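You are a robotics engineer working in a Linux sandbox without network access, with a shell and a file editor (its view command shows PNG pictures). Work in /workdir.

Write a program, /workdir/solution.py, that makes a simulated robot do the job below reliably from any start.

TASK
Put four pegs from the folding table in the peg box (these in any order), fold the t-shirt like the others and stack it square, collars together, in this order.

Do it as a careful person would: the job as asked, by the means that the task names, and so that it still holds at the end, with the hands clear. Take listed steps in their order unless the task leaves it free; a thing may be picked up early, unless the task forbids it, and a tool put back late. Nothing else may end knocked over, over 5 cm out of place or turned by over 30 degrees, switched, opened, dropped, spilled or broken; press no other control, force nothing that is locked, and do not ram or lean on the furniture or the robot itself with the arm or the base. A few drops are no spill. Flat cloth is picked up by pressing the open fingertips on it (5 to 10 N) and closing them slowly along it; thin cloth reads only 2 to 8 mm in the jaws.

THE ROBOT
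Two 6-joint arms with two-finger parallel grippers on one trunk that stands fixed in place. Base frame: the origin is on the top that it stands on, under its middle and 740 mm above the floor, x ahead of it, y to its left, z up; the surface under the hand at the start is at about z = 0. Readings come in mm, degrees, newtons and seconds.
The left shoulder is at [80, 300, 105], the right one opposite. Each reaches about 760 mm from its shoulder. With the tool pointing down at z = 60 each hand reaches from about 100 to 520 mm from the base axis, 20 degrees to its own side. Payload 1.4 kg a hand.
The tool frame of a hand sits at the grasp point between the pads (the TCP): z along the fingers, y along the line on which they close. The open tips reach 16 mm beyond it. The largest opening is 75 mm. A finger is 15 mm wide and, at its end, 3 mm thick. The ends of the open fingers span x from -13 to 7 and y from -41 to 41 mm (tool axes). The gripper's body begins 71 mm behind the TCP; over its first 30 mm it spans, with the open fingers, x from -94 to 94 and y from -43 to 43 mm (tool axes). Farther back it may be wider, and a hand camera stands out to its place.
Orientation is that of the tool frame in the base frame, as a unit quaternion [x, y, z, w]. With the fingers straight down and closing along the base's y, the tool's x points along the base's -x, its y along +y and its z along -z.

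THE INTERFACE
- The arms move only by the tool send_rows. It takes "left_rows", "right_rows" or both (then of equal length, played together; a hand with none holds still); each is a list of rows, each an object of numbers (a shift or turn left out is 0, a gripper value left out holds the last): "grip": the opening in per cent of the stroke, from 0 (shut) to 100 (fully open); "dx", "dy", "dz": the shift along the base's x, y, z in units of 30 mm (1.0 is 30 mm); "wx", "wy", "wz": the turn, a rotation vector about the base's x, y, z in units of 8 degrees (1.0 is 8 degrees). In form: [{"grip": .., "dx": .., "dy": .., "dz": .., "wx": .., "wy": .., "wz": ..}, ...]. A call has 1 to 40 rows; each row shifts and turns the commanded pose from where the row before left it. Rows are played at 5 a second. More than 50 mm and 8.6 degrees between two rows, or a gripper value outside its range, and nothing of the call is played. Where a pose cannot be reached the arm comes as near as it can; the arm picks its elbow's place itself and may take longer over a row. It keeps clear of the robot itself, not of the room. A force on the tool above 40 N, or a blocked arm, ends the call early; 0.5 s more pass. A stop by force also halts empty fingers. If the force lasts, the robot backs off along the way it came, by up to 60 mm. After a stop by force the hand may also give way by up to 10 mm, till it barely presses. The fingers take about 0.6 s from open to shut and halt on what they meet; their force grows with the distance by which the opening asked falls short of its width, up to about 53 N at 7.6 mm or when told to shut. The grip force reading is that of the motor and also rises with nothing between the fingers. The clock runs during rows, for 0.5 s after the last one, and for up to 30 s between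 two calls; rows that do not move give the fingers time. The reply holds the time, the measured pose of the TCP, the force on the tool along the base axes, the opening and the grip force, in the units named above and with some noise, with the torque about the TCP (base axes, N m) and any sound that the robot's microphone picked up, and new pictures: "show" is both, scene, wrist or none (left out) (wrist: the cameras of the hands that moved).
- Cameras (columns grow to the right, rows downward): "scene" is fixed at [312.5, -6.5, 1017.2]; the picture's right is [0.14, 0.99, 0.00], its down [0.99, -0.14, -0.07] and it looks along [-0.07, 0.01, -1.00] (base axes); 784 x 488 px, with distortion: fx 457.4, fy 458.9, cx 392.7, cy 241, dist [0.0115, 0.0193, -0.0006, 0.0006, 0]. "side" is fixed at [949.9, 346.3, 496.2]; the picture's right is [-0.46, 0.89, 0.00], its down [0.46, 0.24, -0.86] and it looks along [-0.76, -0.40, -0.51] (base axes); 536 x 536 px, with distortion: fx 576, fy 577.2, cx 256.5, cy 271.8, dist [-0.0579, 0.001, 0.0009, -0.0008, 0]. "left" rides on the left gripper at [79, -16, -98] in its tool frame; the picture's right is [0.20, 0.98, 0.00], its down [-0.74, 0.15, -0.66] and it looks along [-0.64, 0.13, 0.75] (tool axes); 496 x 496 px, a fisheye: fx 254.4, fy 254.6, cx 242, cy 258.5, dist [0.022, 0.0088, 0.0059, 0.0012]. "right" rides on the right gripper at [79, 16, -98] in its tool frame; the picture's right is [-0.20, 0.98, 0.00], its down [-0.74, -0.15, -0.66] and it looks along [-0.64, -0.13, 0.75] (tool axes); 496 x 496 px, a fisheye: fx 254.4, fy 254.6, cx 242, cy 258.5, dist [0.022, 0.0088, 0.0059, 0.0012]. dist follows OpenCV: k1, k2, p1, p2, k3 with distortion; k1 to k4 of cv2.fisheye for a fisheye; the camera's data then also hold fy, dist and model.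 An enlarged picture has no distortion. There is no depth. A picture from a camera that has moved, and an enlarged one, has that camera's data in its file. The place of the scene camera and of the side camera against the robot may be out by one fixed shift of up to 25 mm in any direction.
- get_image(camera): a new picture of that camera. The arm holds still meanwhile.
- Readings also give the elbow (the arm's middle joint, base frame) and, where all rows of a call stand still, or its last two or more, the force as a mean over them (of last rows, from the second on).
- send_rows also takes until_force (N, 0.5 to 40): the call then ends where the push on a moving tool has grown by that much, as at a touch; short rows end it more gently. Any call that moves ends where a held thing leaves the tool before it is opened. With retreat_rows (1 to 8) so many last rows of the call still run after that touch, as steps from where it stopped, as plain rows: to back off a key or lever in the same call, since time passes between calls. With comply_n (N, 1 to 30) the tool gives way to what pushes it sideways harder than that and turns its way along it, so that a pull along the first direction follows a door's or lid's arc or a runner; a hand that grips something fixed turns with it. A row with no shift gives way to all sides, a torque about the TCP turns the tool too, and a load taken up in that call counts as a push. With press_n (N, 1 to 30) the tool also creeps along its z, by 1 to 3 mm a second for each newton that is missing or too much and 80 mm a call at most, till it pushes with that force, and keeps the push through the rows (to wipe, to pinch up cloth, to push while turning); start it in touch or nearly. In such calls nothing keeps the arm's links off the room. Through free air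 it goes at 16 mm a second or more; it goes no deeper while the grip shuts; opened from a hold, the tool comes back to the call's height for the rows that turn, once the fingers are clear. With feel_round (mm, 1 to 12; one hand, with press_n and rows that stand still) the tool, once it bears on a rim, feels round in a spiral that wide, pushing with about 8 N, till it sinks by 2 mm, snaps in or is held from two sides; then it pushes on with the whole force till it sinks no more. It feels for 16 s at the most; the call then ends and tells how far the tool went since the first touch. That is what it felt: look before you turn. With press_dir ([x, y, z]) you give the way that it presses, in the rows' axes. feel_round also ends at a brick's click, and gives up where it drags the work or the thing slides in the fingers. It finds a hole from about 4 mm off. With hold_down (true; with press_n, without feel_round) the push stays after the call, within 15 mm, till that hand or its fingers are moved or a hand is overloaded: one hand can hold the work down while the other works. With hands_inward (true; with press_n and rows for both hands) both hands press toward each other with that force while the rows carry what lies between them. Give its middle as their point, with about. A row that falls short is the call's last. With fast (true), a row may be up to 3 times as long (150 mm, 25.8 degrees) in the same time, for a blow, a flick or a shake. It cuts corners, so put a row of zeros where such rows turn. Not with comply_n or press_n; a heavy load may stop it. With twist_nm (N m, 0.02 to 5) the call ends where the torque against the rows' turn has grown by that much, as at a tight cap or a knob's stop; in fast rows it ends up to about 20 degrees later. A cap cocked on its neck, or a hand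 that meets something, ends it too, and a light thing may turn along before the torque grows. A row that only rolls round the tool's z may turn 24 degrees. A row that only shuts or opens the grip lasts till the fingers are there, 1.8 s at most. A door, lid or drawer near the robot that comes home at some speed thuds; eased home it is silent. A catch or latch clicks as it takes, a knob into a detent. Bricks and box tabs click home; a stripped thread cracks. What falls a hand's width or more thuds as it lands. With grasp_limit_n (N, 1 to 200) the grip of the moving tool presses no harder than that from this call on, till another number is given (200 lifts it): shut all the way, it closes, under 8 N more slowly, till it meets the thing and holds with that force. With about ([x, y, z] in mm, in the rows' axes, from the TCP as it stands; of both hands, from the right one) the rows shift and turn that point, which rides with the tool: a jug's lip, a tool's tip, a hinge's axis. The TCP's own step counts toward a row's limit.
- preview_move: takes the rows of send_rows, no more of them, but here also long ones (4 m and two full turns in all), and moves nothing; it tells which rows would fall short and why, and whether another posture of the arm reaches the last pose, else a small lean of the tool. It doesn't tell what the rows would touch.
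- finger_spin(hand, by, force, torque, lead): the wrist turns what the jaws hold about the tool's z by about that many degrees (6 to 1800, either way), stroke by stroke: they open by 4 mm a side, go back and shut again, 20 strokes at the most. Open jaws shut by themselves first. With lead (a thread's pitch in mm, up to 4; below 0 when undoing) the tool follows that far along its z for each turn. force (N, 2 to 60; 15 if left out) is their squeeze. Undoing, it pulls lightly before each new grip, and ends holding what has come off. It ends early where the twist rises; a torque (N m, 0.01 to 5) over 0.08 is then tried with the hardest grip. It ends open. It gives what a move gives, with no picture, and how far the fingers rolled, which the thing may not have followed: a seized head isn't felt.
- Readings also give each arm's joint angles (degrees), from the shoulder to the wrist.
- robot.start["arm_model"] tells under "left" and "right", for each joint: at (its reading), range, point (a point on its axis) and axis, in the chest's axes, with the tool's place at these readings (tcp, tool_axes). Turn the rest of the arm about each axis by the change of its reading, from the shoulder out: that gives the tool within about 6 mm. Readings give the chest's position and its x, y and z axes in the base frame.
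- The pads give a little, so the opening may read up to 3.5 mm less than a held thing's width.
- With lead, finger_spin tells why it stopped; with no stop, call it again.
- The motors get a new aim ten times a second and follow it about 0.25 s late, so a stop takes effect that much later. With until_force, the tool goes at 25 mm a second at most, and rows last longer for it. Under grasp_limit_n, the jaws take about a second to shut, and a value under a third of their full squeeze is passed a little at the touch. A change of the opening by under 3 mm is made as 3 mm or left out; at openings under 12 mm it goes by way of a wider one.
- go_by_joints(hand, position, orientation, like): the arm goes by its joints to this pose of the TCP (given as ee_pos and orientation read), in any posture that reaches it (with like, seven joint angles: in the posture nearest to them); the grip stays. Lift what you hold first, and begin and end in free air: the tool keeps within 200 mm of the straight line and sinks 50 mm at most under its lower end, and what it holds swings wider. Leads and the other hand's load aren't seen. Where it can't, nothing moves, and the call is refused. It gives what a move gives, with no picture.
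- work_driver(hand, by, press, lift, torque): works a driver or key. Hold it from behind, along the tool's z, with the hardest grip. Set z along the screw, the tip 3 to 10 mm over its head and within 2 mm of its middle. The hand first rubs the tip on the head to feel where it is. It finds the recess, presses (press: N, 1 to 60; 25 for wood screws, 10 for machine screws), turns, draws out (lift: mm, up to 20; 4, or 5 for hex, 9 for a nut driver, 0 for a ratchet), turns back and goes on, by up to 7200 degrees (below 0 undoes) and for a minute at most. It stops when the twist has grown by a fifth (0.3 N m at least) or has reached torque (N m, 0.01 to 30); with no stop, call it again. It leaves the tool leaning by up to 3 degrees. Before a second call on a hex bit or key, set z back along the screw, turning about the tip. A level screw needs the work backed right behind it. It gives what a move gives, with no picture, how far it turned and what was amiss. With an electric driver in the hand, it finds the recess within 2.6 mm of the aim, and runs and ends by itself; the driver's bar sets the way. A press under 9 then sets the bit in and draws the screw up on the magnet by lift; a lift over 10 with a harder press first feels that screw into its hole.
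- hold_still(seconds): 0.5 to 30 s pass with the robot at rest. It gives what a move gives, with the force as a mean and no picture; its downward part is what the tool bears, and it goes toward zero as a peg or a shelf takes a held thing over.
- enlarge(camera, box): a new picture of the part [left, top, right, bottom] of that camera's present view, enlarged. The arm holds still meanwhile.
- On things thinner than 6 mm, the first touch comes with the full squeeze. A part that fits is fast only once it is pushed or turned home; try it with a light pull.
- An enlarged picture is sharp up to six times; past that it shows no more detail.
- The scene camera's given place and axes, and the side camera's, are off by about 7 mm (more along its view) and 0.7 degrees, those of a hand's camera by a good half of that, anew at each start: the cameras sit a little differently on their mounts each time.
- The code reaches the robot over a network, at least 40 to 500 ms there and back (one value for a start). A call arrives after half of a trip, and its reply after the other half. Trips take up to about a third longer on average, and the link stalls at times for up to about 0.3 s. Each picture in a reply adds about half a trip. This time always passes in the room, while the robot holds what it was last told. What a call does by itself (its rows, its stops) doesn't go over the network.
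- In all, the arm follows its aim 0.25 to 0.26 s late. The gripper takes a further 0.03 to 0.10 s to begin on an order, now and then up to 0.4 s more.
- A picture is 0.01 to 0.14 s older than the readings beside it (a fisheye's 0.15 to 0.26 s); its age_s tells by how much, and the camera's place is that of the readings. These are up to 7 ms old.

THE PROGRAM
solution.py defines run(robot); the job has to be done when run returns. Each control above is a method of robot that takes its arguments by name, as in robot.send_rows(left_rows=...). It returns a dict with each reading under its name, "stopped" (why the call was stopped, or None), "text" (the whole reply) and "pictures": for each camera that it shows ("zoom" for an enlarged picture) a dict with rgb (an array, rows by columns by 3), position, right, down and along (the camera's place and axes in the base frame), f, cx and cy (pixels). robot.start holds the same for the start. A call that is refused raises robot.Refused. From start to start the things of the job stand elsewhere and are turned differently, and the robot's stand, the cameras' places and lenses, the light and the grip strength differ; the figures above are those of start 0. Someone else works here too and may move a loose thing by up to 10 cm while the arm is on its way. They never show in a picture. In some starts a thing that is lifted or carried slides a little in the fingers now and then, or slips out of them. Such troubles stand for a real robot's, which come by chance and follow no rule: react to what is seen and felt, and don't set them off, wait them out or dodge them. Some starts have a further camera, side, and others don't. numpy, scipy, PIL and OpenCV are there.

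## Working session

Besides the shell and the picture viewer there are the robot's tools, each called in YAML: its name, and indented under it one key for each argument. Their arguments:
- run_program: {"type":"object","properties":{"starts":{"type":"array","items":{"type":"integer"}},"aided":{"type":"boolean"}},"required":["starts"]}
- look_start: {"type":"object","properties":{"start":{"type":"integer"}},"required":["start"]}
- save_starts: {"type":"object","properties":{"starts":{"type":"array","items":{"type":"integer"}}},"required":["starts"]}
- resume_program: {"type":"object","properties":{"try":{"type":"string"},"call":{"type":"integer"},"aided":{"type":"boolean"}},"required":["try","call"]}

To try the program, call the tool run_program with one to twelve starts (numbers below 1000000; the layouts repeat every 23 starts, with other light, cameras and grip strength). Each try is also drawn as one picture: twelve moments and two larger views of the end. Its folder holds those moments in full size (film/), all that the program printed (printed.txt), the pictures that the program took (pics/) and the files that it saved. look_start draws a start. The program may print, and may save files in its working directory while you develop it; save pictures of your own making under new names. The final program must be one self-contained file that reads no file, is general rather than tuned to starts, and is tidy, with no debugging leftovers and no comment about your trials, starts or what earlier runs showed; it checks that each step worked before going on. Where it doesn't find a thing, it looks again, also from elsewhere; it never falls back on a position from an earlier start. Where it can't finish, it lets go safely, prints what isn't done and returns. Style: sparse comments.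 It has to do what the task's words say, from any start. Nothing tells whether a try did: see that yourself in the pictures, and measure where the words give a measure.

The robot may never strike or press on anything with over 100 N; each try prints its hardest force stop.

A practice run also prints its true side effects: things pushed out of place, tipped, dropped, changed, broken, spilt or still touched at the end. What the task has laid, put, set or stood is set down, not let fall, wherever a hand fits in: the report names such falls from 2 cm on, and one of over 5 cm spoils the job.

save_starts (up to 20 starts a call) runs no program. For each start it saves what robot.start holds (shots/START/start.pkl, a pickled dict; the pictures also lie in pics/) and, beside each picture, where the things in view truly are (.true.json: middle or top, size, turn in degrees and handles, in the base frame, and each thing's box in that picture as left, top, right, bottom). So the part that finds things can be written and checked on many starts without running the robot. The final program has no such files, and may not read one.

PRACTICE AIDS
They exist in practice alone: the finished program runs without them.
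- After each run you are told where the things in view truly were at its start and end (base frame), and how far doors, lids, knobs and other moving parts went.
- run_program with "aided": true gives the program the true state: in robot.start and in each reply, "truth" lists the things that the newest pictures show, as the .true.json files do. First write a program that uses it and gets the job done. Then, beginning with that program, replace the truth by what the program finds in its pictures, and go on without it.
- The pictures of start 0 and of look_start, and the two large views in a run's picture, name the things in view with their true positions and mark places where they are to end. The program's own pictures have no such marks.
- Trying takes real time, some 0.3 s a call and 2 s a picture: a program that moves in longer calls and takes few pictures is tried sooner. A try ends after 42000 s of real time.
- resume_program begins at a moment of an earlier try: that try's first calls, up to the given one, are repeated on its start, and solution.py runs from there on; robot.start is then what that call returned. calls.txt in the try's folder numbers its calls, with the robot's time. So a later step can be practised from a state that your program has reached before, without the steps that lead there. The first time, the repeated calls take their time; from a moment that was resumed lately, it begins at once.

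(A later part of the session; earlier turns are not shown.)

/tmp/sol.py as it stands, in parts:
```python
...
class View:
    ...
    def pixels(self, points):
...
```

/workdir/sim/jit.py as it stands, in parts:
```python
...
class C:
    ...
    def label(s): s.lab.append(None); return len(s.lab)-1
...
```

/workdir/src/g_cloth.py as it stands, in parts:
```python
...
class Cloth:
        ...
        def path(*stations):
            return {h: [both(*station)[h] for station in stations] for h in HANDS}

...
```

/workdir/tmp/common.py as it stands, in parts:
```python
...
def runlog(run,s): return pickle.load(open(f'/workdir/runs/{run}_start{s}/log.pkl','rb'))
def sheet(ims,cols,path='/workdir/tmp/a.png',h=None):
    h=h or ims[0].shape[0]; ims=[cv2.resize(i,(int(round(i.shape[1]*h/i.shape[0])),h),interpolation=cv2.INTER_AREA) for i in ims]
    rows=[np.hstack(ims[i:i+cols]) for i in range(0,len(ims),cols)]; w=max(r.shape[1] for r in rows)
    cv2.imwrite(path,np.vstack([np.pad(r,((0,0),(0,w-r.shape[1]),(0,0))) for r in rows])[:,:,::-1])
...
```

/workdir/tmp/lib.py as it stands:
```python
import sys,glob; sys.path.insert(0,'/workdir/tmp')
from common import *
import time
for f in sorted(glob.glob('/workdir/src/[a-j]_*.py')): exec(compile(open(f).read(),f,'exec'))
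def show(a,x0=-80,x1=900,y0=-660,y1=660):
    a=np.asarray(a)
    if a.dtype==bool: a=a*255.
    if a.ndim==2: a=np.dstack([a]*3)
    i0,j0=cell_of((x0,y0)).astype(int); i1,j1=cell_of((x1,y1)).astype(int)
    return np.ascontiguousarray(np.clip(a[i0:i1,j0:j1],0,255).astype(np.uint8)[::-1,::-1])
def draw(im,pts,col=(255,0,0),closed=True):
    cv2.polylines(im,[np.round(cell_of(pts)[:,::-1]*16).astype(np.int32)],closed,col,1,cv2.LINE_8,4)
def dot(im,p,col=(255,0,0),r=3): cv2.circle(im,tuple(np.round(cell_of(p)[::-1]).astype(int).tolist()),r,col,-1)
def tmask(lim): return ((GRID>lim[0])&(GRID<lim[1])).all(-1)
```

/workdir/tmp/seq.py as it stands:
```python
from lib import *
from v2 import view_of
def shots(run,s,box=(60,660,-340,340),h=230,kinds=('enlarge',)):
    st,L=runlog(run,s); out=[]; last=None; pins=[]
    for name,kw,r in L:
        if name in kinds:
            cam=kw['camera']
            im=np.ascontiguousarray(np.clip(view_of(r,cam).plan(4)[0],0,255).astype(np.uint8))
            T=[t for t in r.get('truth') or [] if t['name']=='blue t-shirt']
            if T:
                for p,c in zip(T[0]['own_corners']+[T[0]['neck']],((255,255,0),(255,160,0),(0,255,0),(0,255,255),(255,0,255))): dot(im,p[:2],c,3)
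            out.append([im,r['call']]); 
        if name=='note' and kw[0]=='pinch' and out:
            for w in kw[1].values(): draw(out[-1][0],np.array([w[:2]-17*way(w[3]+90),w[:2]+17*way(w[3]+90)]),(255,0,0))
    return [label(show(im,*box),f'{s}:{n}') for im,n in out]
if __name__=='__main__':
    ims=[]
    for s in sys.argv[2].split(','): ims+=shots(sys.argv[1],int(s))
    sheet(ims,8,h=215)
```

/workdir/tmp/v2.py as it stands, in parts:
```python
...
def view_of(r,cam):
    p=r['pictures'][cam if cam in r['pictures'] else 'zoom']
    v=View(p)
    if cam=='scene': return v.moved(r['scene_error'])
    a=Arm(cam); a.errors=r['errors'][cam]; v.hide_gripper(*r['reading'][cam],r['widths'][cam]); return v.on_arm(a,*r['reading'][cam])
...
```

View /workdir/tmp/a.png

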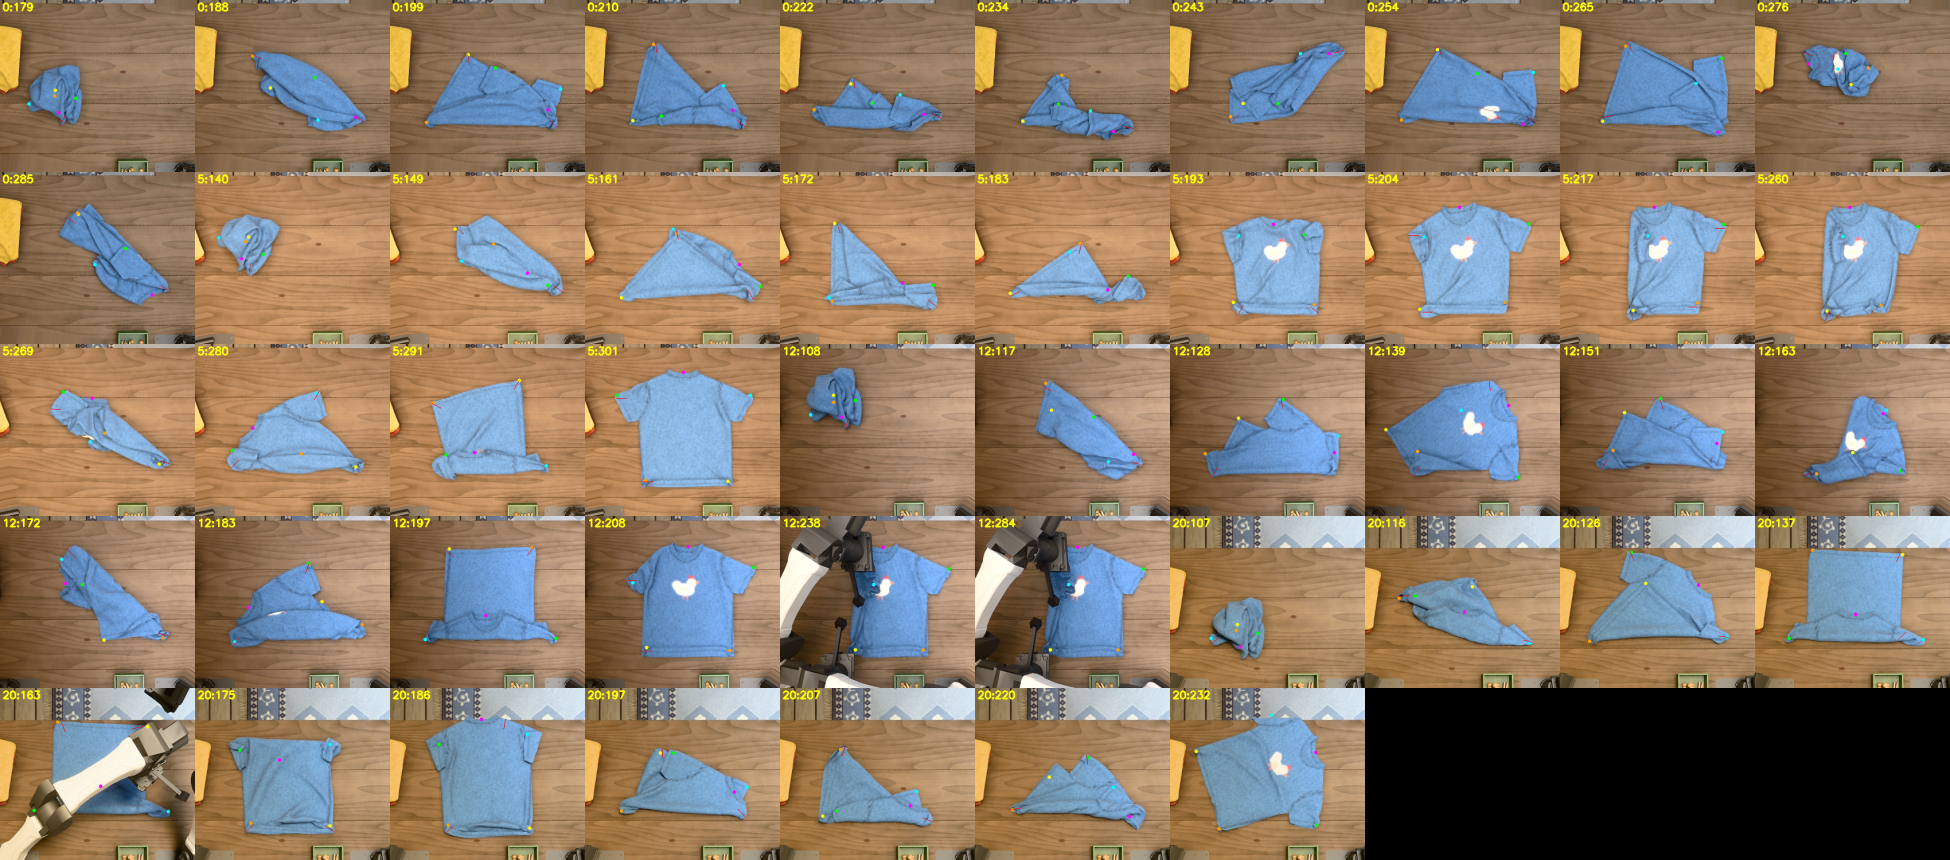

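View /workdir/tmp/b.png

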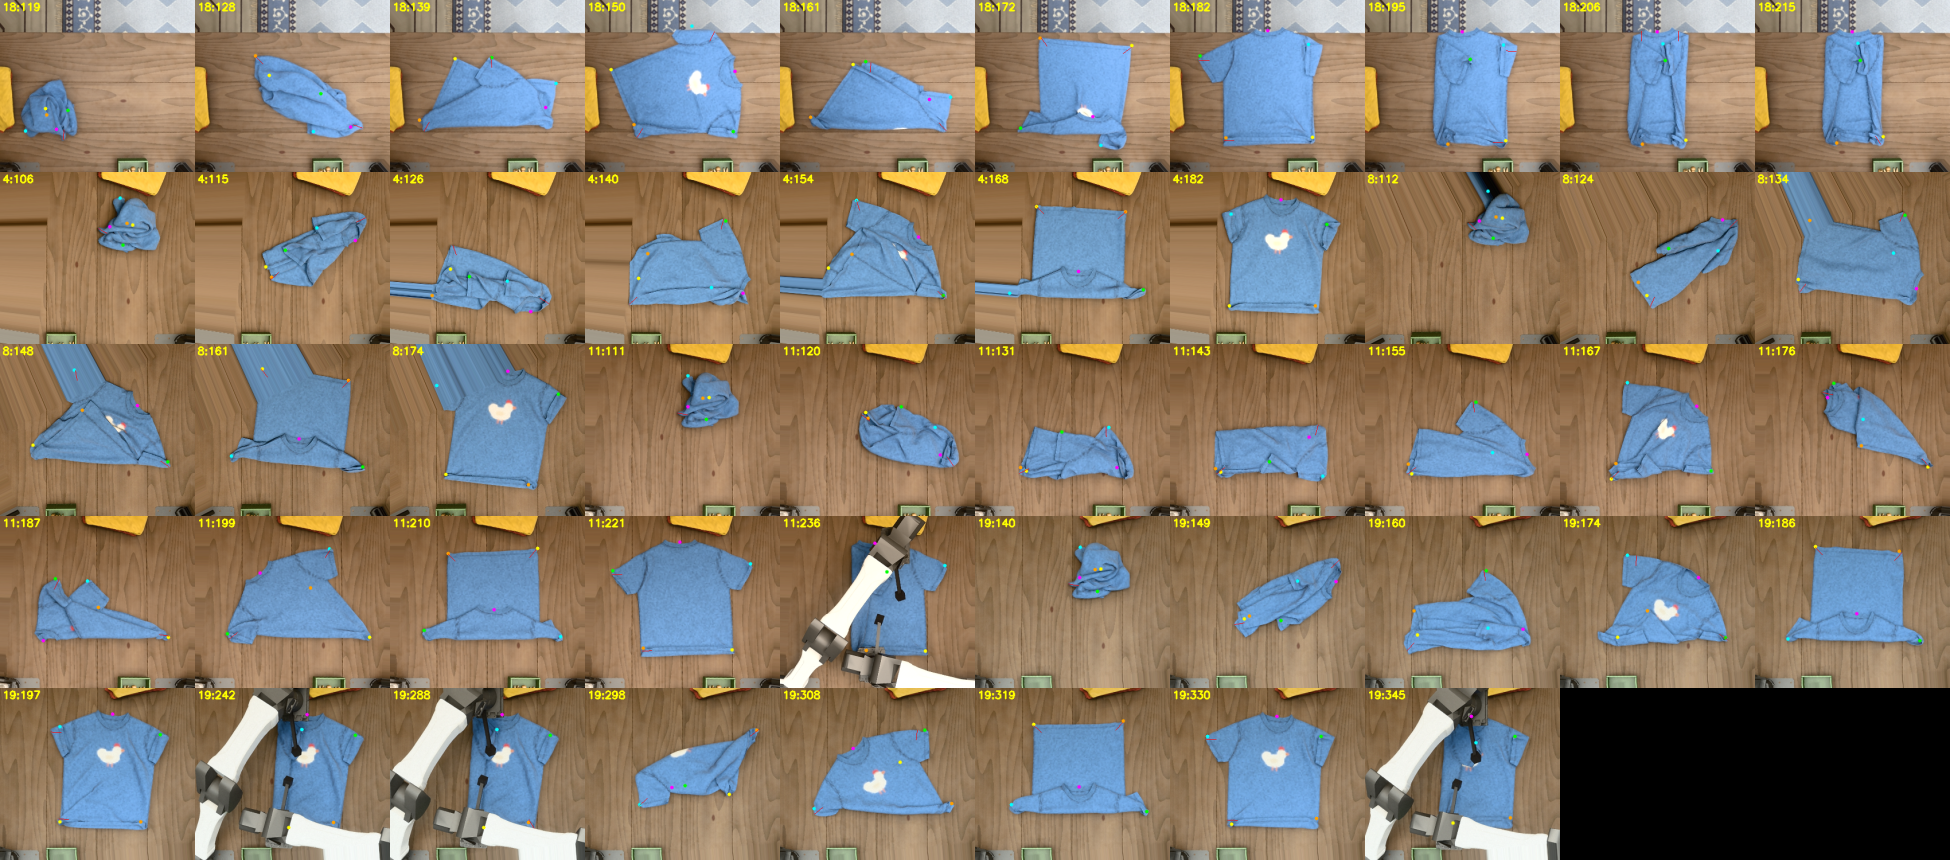

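```bash
cd /workdir && grep -B3 -A9 '^turned' runs/009_start11/log.txt | cut -c1-260 | head -24; echo; grep -B6 'flap is out' runs/009_start4/log.txt | cut -c1-260 | head -8;  grep -h 'fall short' runs/009_start*/log.txt | sed -E 's/.*\(row [0-9]+: //; s/[;].*//' | sort | uniq -c | sort -rn | head; grep -A8 '^slide' runs/009_start5/log.txt | tail -9 | cut -c1-220
```

```text
lacking {'left': 0.0, 'right': 0.0}
  #230 t=474.0 +32s send_rows 5 l[458, 213, 18] w3.1 F[-3, 2, 3] r[195, 115, 24] w3.3 F[0, 4, 6]
  #231 t=477.7 +62s send_rows 14 l[466, -28, 33] w3.1 F[-1, 2, 1] r[197, 53, 30] w3.3 F[0, 1, 1]
turned {'left': [1.4, -0.6, 4.1], 'right': [5.9, -0.7, 4.5]}
  #232 t=479.7 +32s send_rows 7 l[470, -36, 93] w26.2 F[-8, 6, -3] r[198, 44, 62] w26.4 F[0, -3, -4] right hand out of reach, approached as far as the arm can: row 6 (row 6: the arm would meet the other arm; short by 31.0 mm and 0.0 degrees)
  #233 t=480.9 +13s send_rows 20 l[468, -36, 94] w26.2 F[-1, 0, 0] r[199, 45, 67] w26.4 F[0, 1, 0] stopped in row 2 (left hand): the arm was blocked (arm near the other arm); the commanded pose is now the measured one
  #234 t=481.9 +13s send_rows 19 l[468, -36, 148] w26.2 F[10, -6, 4] r[198, 45, 97] w26.4 F[3, 4, 1] right hand out of reach, approached as far as the arm can: row 1 (row 1: the arm would meet the other arm; short by 48.0 mm and 2.0 degrees)
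  #235 t=483.0 +5s send_rows 19 l[468, -36, 147] w26.2 F[1, -1, 1] r[199, 44, 98] w26.4 F[1, 0, -2] right hand out of reach, approached as far as the arm can: row 1 (row 1: the arm would meet the other arm; short by 51.0 mm and 0.0 degrees)
  #236 t=None +2s enlarge scene  1.46 times; it has an f, cx and cy of its own
  # shirt [[188, -168, 11], [190, 38, 35], [464, -34, 25], [486, -236, 10]] [565.0, 8.0, 2.0] 0.71
mask
left folded [203.5, 46.4] -29.07 36.32 77.06
  #237 t=None +1s preview_move   left hand would fall short: row 1 (row 1: the arm would meet the other arm; short by 76.0 mm and 8.0 degrees; no clear posture reaches the last pose from here) right hand would fall short: row 1, 7 (row 1: the arm would meet th

  #242 t=None +1s preview_move   left hand would fall short: row 4, 5 (row 4: the arm would meet the other arm; short by 39.0 mm and 3.0 degrees; no clear posture reaches the last pose from here; it does right hand would fall short: row 4, 5 (row 4: the arm wo
  #243 t=None +1s preview_move   every row is in reach
  #244 t=None +0s preview_move   every row is in reach
  #245 t=None +1s preview_move   left hand would fall short: row 4 (row 4: the arm would meet the other arm; short by 14.0 mm and 2.0 degrees; no clear posture reaches the last pose from here; it does wi
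  #246 t=None +0s preview_move   every row is in reach
  #247 t=None +0s preview_move   every row is in reach
SPOILT the flap is out of reach
--
   1310 the arm would meet the other arm
    196 the arm would meet the robot's body
      1 joint 4 at its end (1 is at the shoulder)
slide [[32.6, -121.1], 181.52] [[542.9, -145.8], 159.42]
  #359 t=None +1s preview_move   right hand would fall short: row 2, 3, 4, 5, 6, 7, 8, 9 (row 2: the arm would meet the robot's body; short by 27.0 mm and 9.0 degrees; another posture of the arm reaches 
  #360 t=None +1s preview_move   right hand would fall short: row 2, 3, 4, 5, 6, 7 (row 2: the arm would meet the robot's body; short by 29.0 mm and 9.0 degrees; another posture of the arm reaches the la
  #361 t=None +1s preview_move   right hand would fall short: row 2, 3, 4, 5, 6, 7, 8, 9 (row 2: the arm would meet the robot's body; short by 32.0 mm and 10.0 degrees; no clear posture reaches the last 
  #362 t=None +1s preview_move   right hand would fall short: row 2, 3, 4, 5, 6, 7 (row 2: the arm would meet the robot's body; short by 29.0 mm and 9.0 degrees; another posture of the arm reaches the la
  #363 t=None +1s preview_move   right hand would fall short: row 2, 3, 4, 5, 6, 7, 8, 9 (row 2: the arm would meet the robot's body; short by 32.0 mm and 10.0 degrees; another posture of the arm reaches
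  #364 t=None +1s preview_move   right hand would fall short: row 6, 7, 8, 9 (row 6: the arm would meet the robot's body; short by 35.0 mm and 0.0 degrees; another posture of the arm reaches the last pos
  #365 t=None +1s preview_move   right hand would fall short: row 2, 3, 4, 5, 6, 7, 8 (row 2: the arm would meet the robot's body; short by 30.0 mm and 10.0 degrees; another posture of the arm reaches th
  #366 t=None +1s preview_move   right hand would fall short: row 2, 3, 4, 5, 6, 7, 8, 9 (row 2: the arm would meet the robot's body; short by 33.0 mm and 11.0 degrees; another posture of the arm reaches
```

```bash
cd /workdir/tmp && python3 - <<'E'
from seq import *
ims=[]
for s in (1,7):
    st,L=runlog('009',s); k=[i for i,l in enumerate(L) if l[0]=='note' and l[1][0]=='strip'][-1]
    for name,kw,r in L[k:]:
        if name=='get_image' and kw['camera']!='scene': ims.append(label(r['pictures'][kw['camera']]['rgb'],f"{s}:{r['call']}"))
        if name=='note' and kw[0] in('pile at','push','slid','landing','laid','back'): print(s,[np.round(x).tolist() if isinstance(x,np.ndarray) else x if not isinstance(x,float) else round(x,1) for x in kw if not str(x).startswith('<')])
print(len(ims)); sheet(ims[:15],5,h=380)
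E
```

```text
1 ['pile at', [371.0, 356.0], 186.5, np.float64(249.2), np.float64(200.7)]
1 ['landing']
1 ['slid', False]
1 ['laid', {'left': array([ 1.58516922,  4.6687585 , -0.94789427]), 'right': array([-4.27372828, -0.82342064,  1.20294479])}]
1 ['pile at', [366.0, 357.0], 62.6, np.float64(296.8), np.float64(250.7)]
1 ['pile at', [373.0, 354.0], 60.9, np.float64(276.5), np.float64(248.4)]
1 ['pile at', [380.0, 359.0], 51.9, np.float64(277.3), np.float64(239.5)]
1 ['push', 'left', np.int64(90), np.float64(17.9), np.float64(-2.2), 1, [383.0, 255.0, 24.0, -84.0, -2.0, 15.0], [378.0, 272.0, 24.0, -86.0, -1.0, 15.0]]
1 ['pile at', [363.0, 369.0], 64.3, np.float64(297.2), np.float64(254.5)]
1 ['pile at', [372.0, 371.0], 64.8, np.float64(283.3), np.float64(252.6)]
1 ['pile at', [379.0, 370.0], 49.3, np.float64(274.5), np.float64(239.2)]
1 ['push', 'left', np.int64(180), np.float64(2.5), np.float64(-0.3), 1, [488.0, 383.0, 24.0, 4.0, -5.0, -0.0], [486.0, 382.0, 24.0, 4.0, -5.0, -0.0]]
1 ['pile at', [347.0, 368.0], 71.6, np.float64(301.1), np.float64(254.9)]
1 ['pile at', [353.0, 367.0], 79.1, np.float64(287.0), np.float64(250.3)]
1 ['pile at', [359.0, 371.0], 65.5, np.float64(281.2), np.float64(249.9)]
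1 ['push', 'left', np.int64(270), np.float64(0.1), np.float64(-0.0), 1, [360.0, 475.0, 24.0, 94.0, 1.0, -15.0], [360.0, 475.0, 24.0, 94.0, 1.0, -15.0]]
1 ['pile at', [347.0, 367.0], 71.4, np.float64(299.7), np.float64(254.9)]
1 ['pile at', [354.0, 366.0], 77.7, np.float64(283.1), np.float64(252.0)]
1 ['pile at', [355.0, 368.0], 74.8, np.float64(286.2), np.float64(254.3)]
1 ['back', False]
7 ['pile at', [423.0, 444.0], 190.3, np.float64(230.0), np.float64(189.8)]
7 ['laid', {'left': array([-5.67066176, -0.10784813,  3.403172  ])}]
7 ['pile at', [329.0, 374.0], 59.0, np.float64(354.6), np.float64(232.3)]
34
```

View /workdir/tmp/a.png

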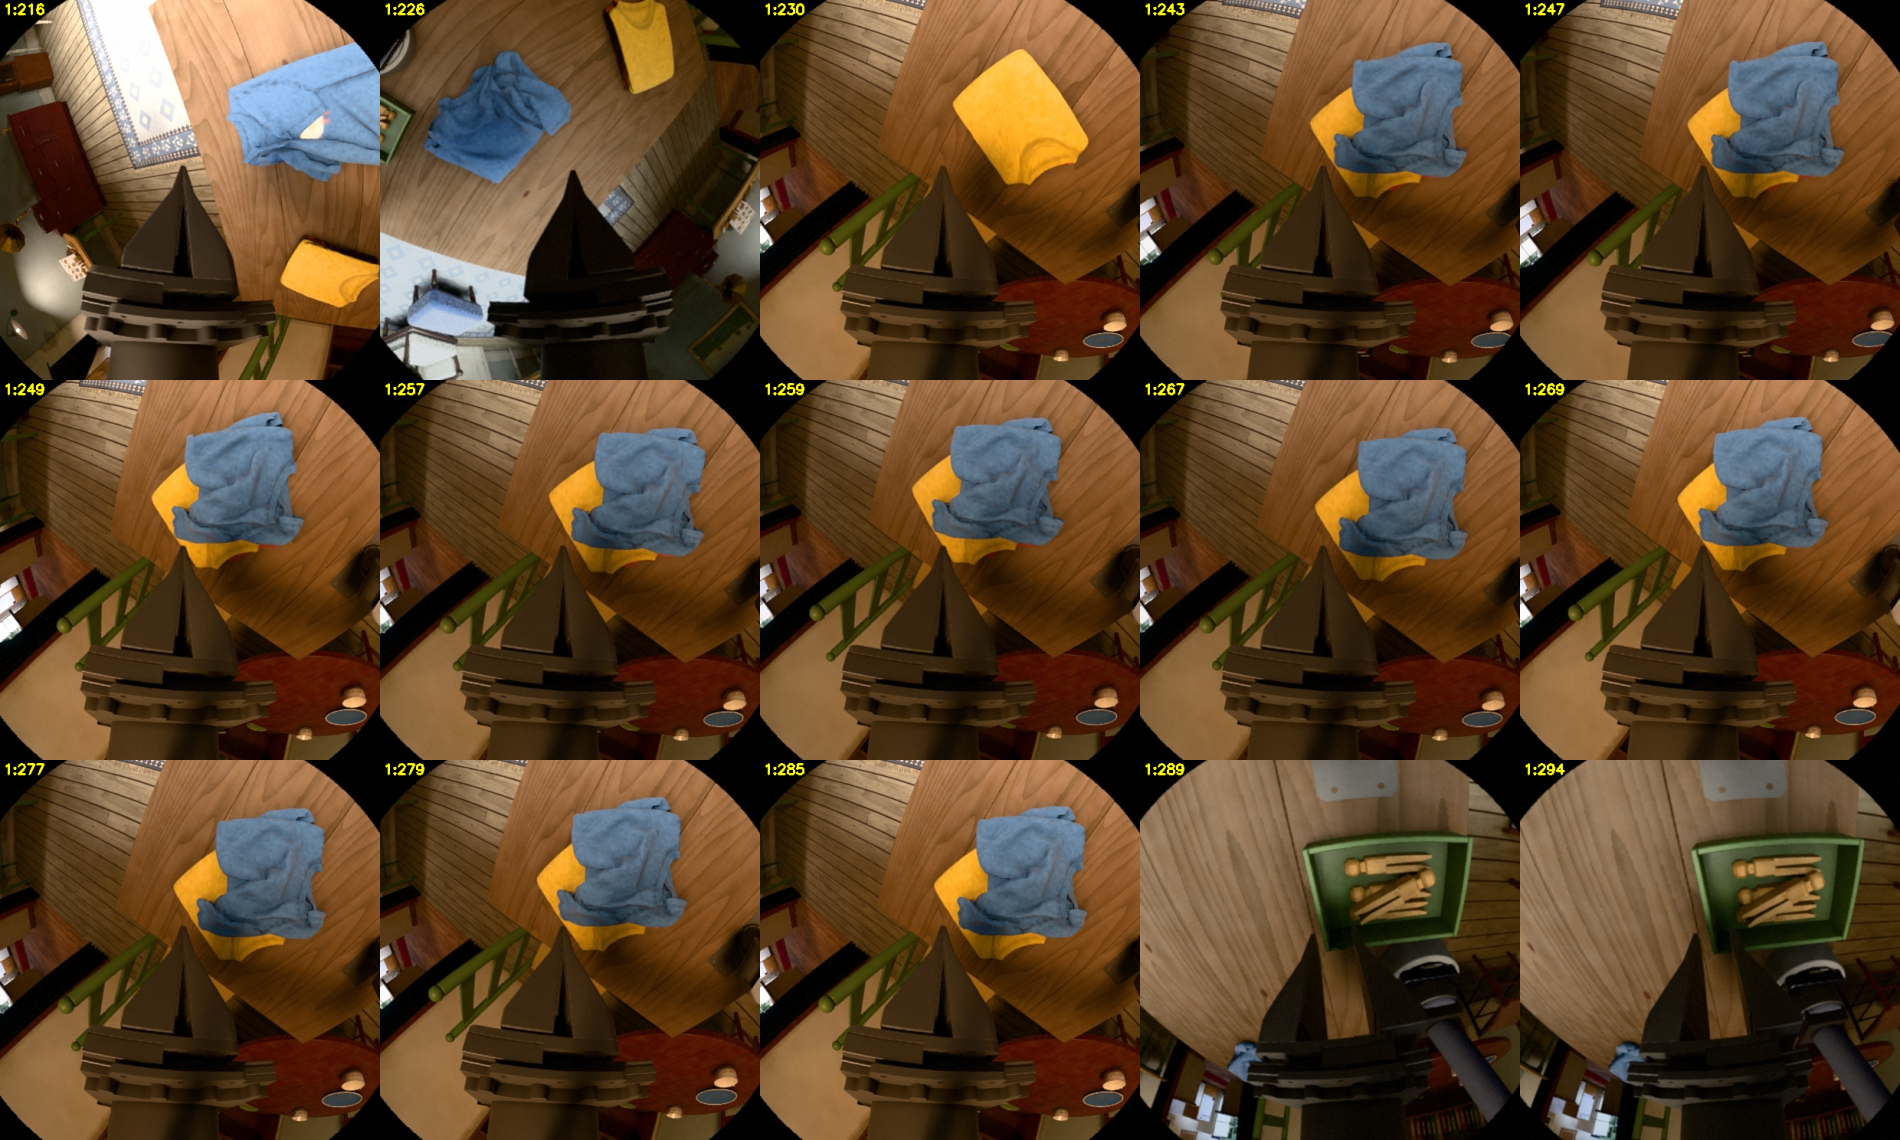

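```bash
cd /workdir/tmp && cat > pic.py <<'E'
from lib import *
from v2 import view_of
import functools
@functools.lru_cache(4)
def rl(run,s): return runlog(run,s)
def entry(run,s,call): return next(e for e in rl(run,s)[1] if e[0]!='note' and e[2].get('call')==call)
def raw(run,s,call):
    e=entry(run,s,call); return label(next(iter(e[2]['pictures'].values()))['rgb'],f'{s}:{call}')
def top(run,s,call,box=(110,620,-280,280),z=4,res=1.0):
    e=entry(run,s,call); v=view_of(e[2],e[1]['camera']); X,Y=np.meshgrid(np.arange(box[1],box[0],-res),np.arange(box[3],box[2],-res),indexing='ij')
    im=cv2.remap(v.picture['rgb'],v.pixels(np.dstack([X,Y,X*0+z])).astype(np.float32),None,cv2.INTER_CUBIC)
    for t in e[2].get('truth') or []:
        if t['name']=='blue t-shirt':
            for p,c in zip(t['own_corners']+[t['neck']],((255,255,0),(255,160,0),(0,255,0),(0,255,255),(255,0,255))):
                q=(int((box[3]-p[1])/res),int((box[1]-p[0])/res)); cv2.circle(im,q,3,c,-1); cv2.putText(im,str(int(p[2])),(q[0]+5,q[1]),0,.4,c,1)
    return label(im,f'{s}:{call}')
def calls(run,s,cam=None): return [(e[2]['call'],e[1]['camera']) for e in rl(run,s)[1] if e[0] in('get_image','enlarge') and (cam is None or e[1]['camera']==cam)]
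E
python3 - <<'E'
from pic import *
print(calls('009',7,'side'),calls('009',18)[-40:-20])
side=calls('009',7,'side')[0][0]
sheet([top('009',18,182),top('009',18,195),top('009',18,206),top('009',5,301),top('009',7,170),top('009',7,183),raw('009',7,side),raw('009',18,209),raw('009',18,185)],3,h=510)
E
```

```text
[(343, 'side')] [(47, 'scene'), (50, 'right'), (56, 'right'), (62, 'scene'), (65, 'right'), (71, 'right'), (77, 'scene'), (80, 'left'), (91, 'scene'), (94, 'right'), (100, 'right'), (106, 'scene'), (107, 'scene'), (111, 'right'), (117, 'right'), (119, 'scene'), (128, 'scene'), (139, 'scene'), (150, 'scene'), (161, 'scene')]Traceback (most recent call last):
  File "<stdin>", line 4, in <module>
  File "/workdir/tmp/pic.py", line 8, in raw
    e=entry(run,s,call); return label(next(iter(e[2]['pictures'].values()))['rgb'],f'{s}:{call}')
                                      ~~~~^^^^^^^^^^^^^^^^^^^^^^^^^^^^^^^^^
StopIteration
```

View /workdir/tmp/a.png

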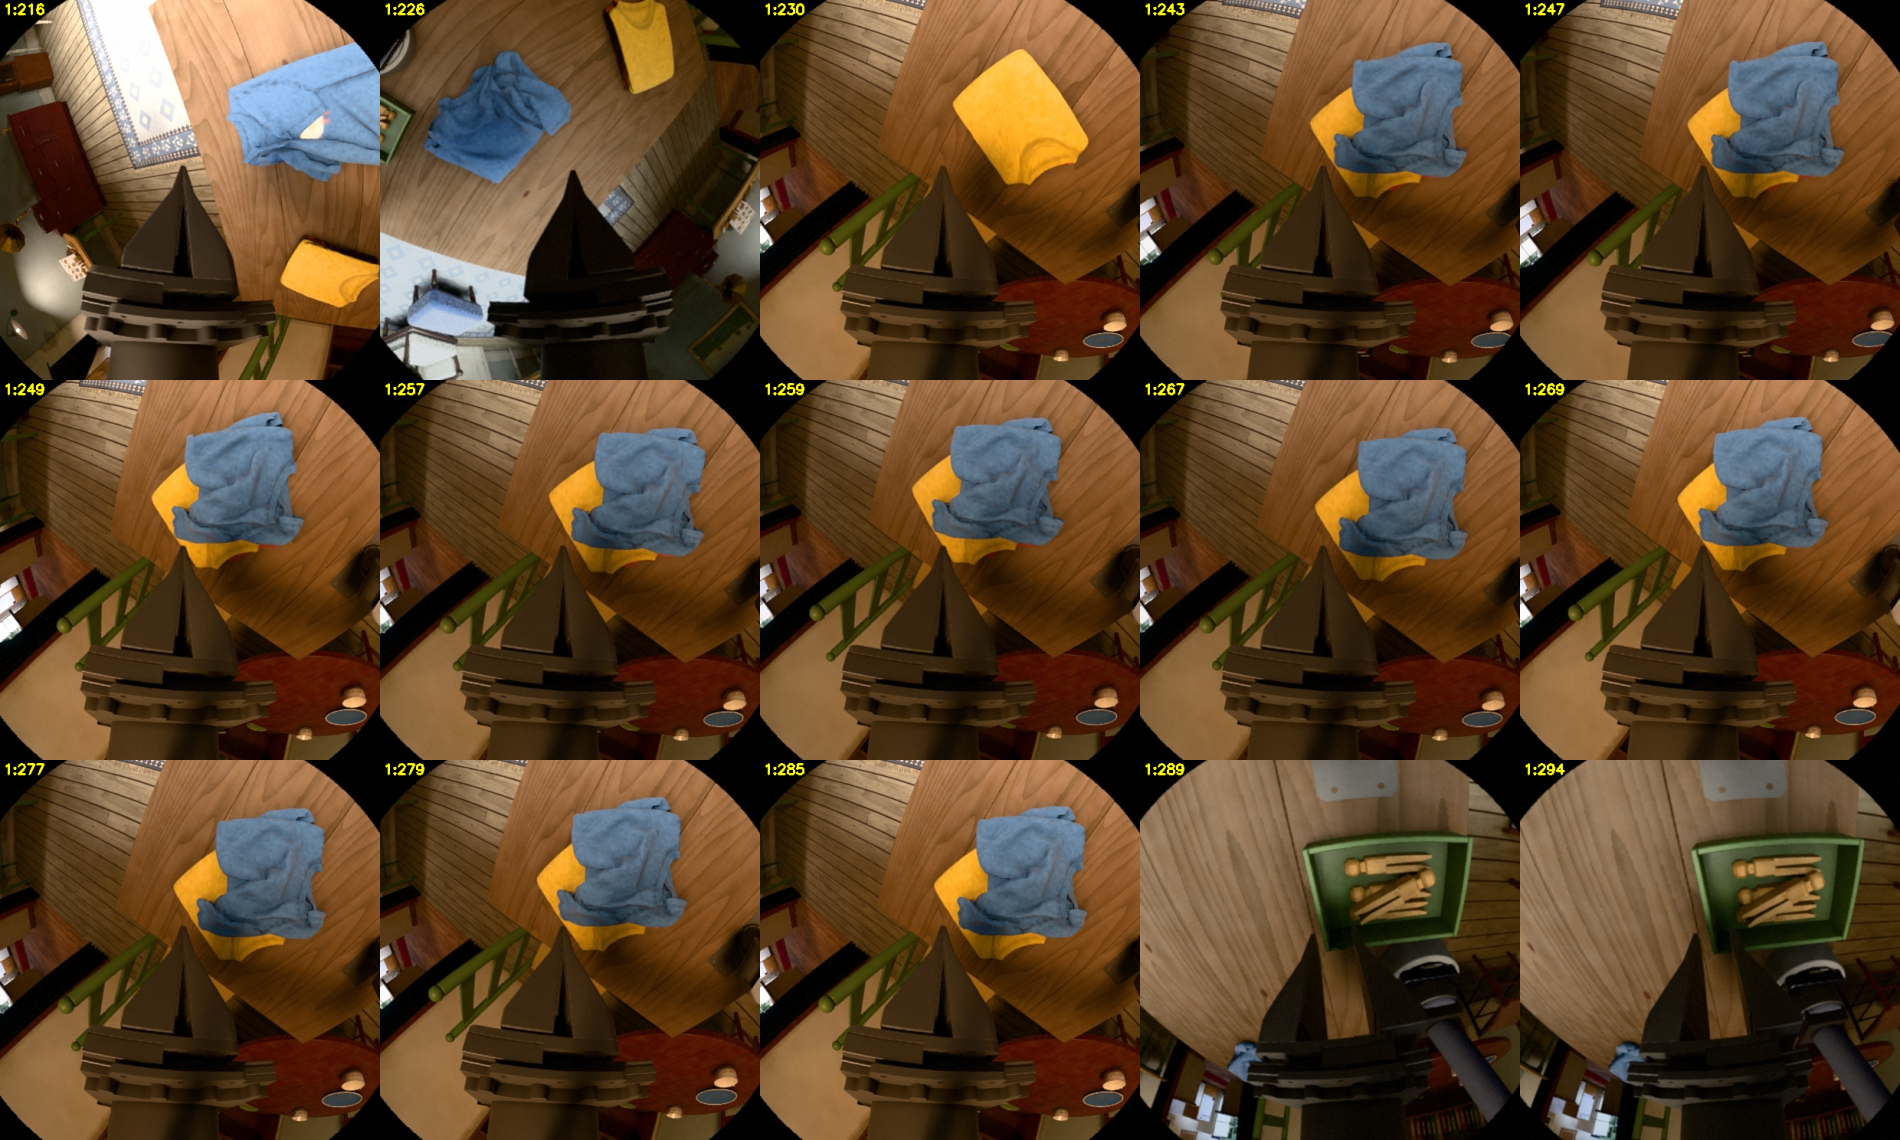

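```bash
cd /workdir/tmp && cat >> common.py <<'E'
import os
for _f in ('a','b'):
    if os.path.exists(f'/workdir/tmp/{_f}.png'): os.remove(f'/workdir/tmp/{_f}.png')
E
python3 - <<'E'
from pic import *
w=[c for c,k in calls('009',18) if k!='scene' and 182<c<215]; print(w)
sheet([top('009',18,182),top('009',18,195),top('009',18,206),top('009',5,301),top('009',7,170),top('009',7,183),raw('009',7,343),raw('009',18,w[0]),raw('009',18,w[1])],3,h=470)
E
```

```text
[184, 208]
```

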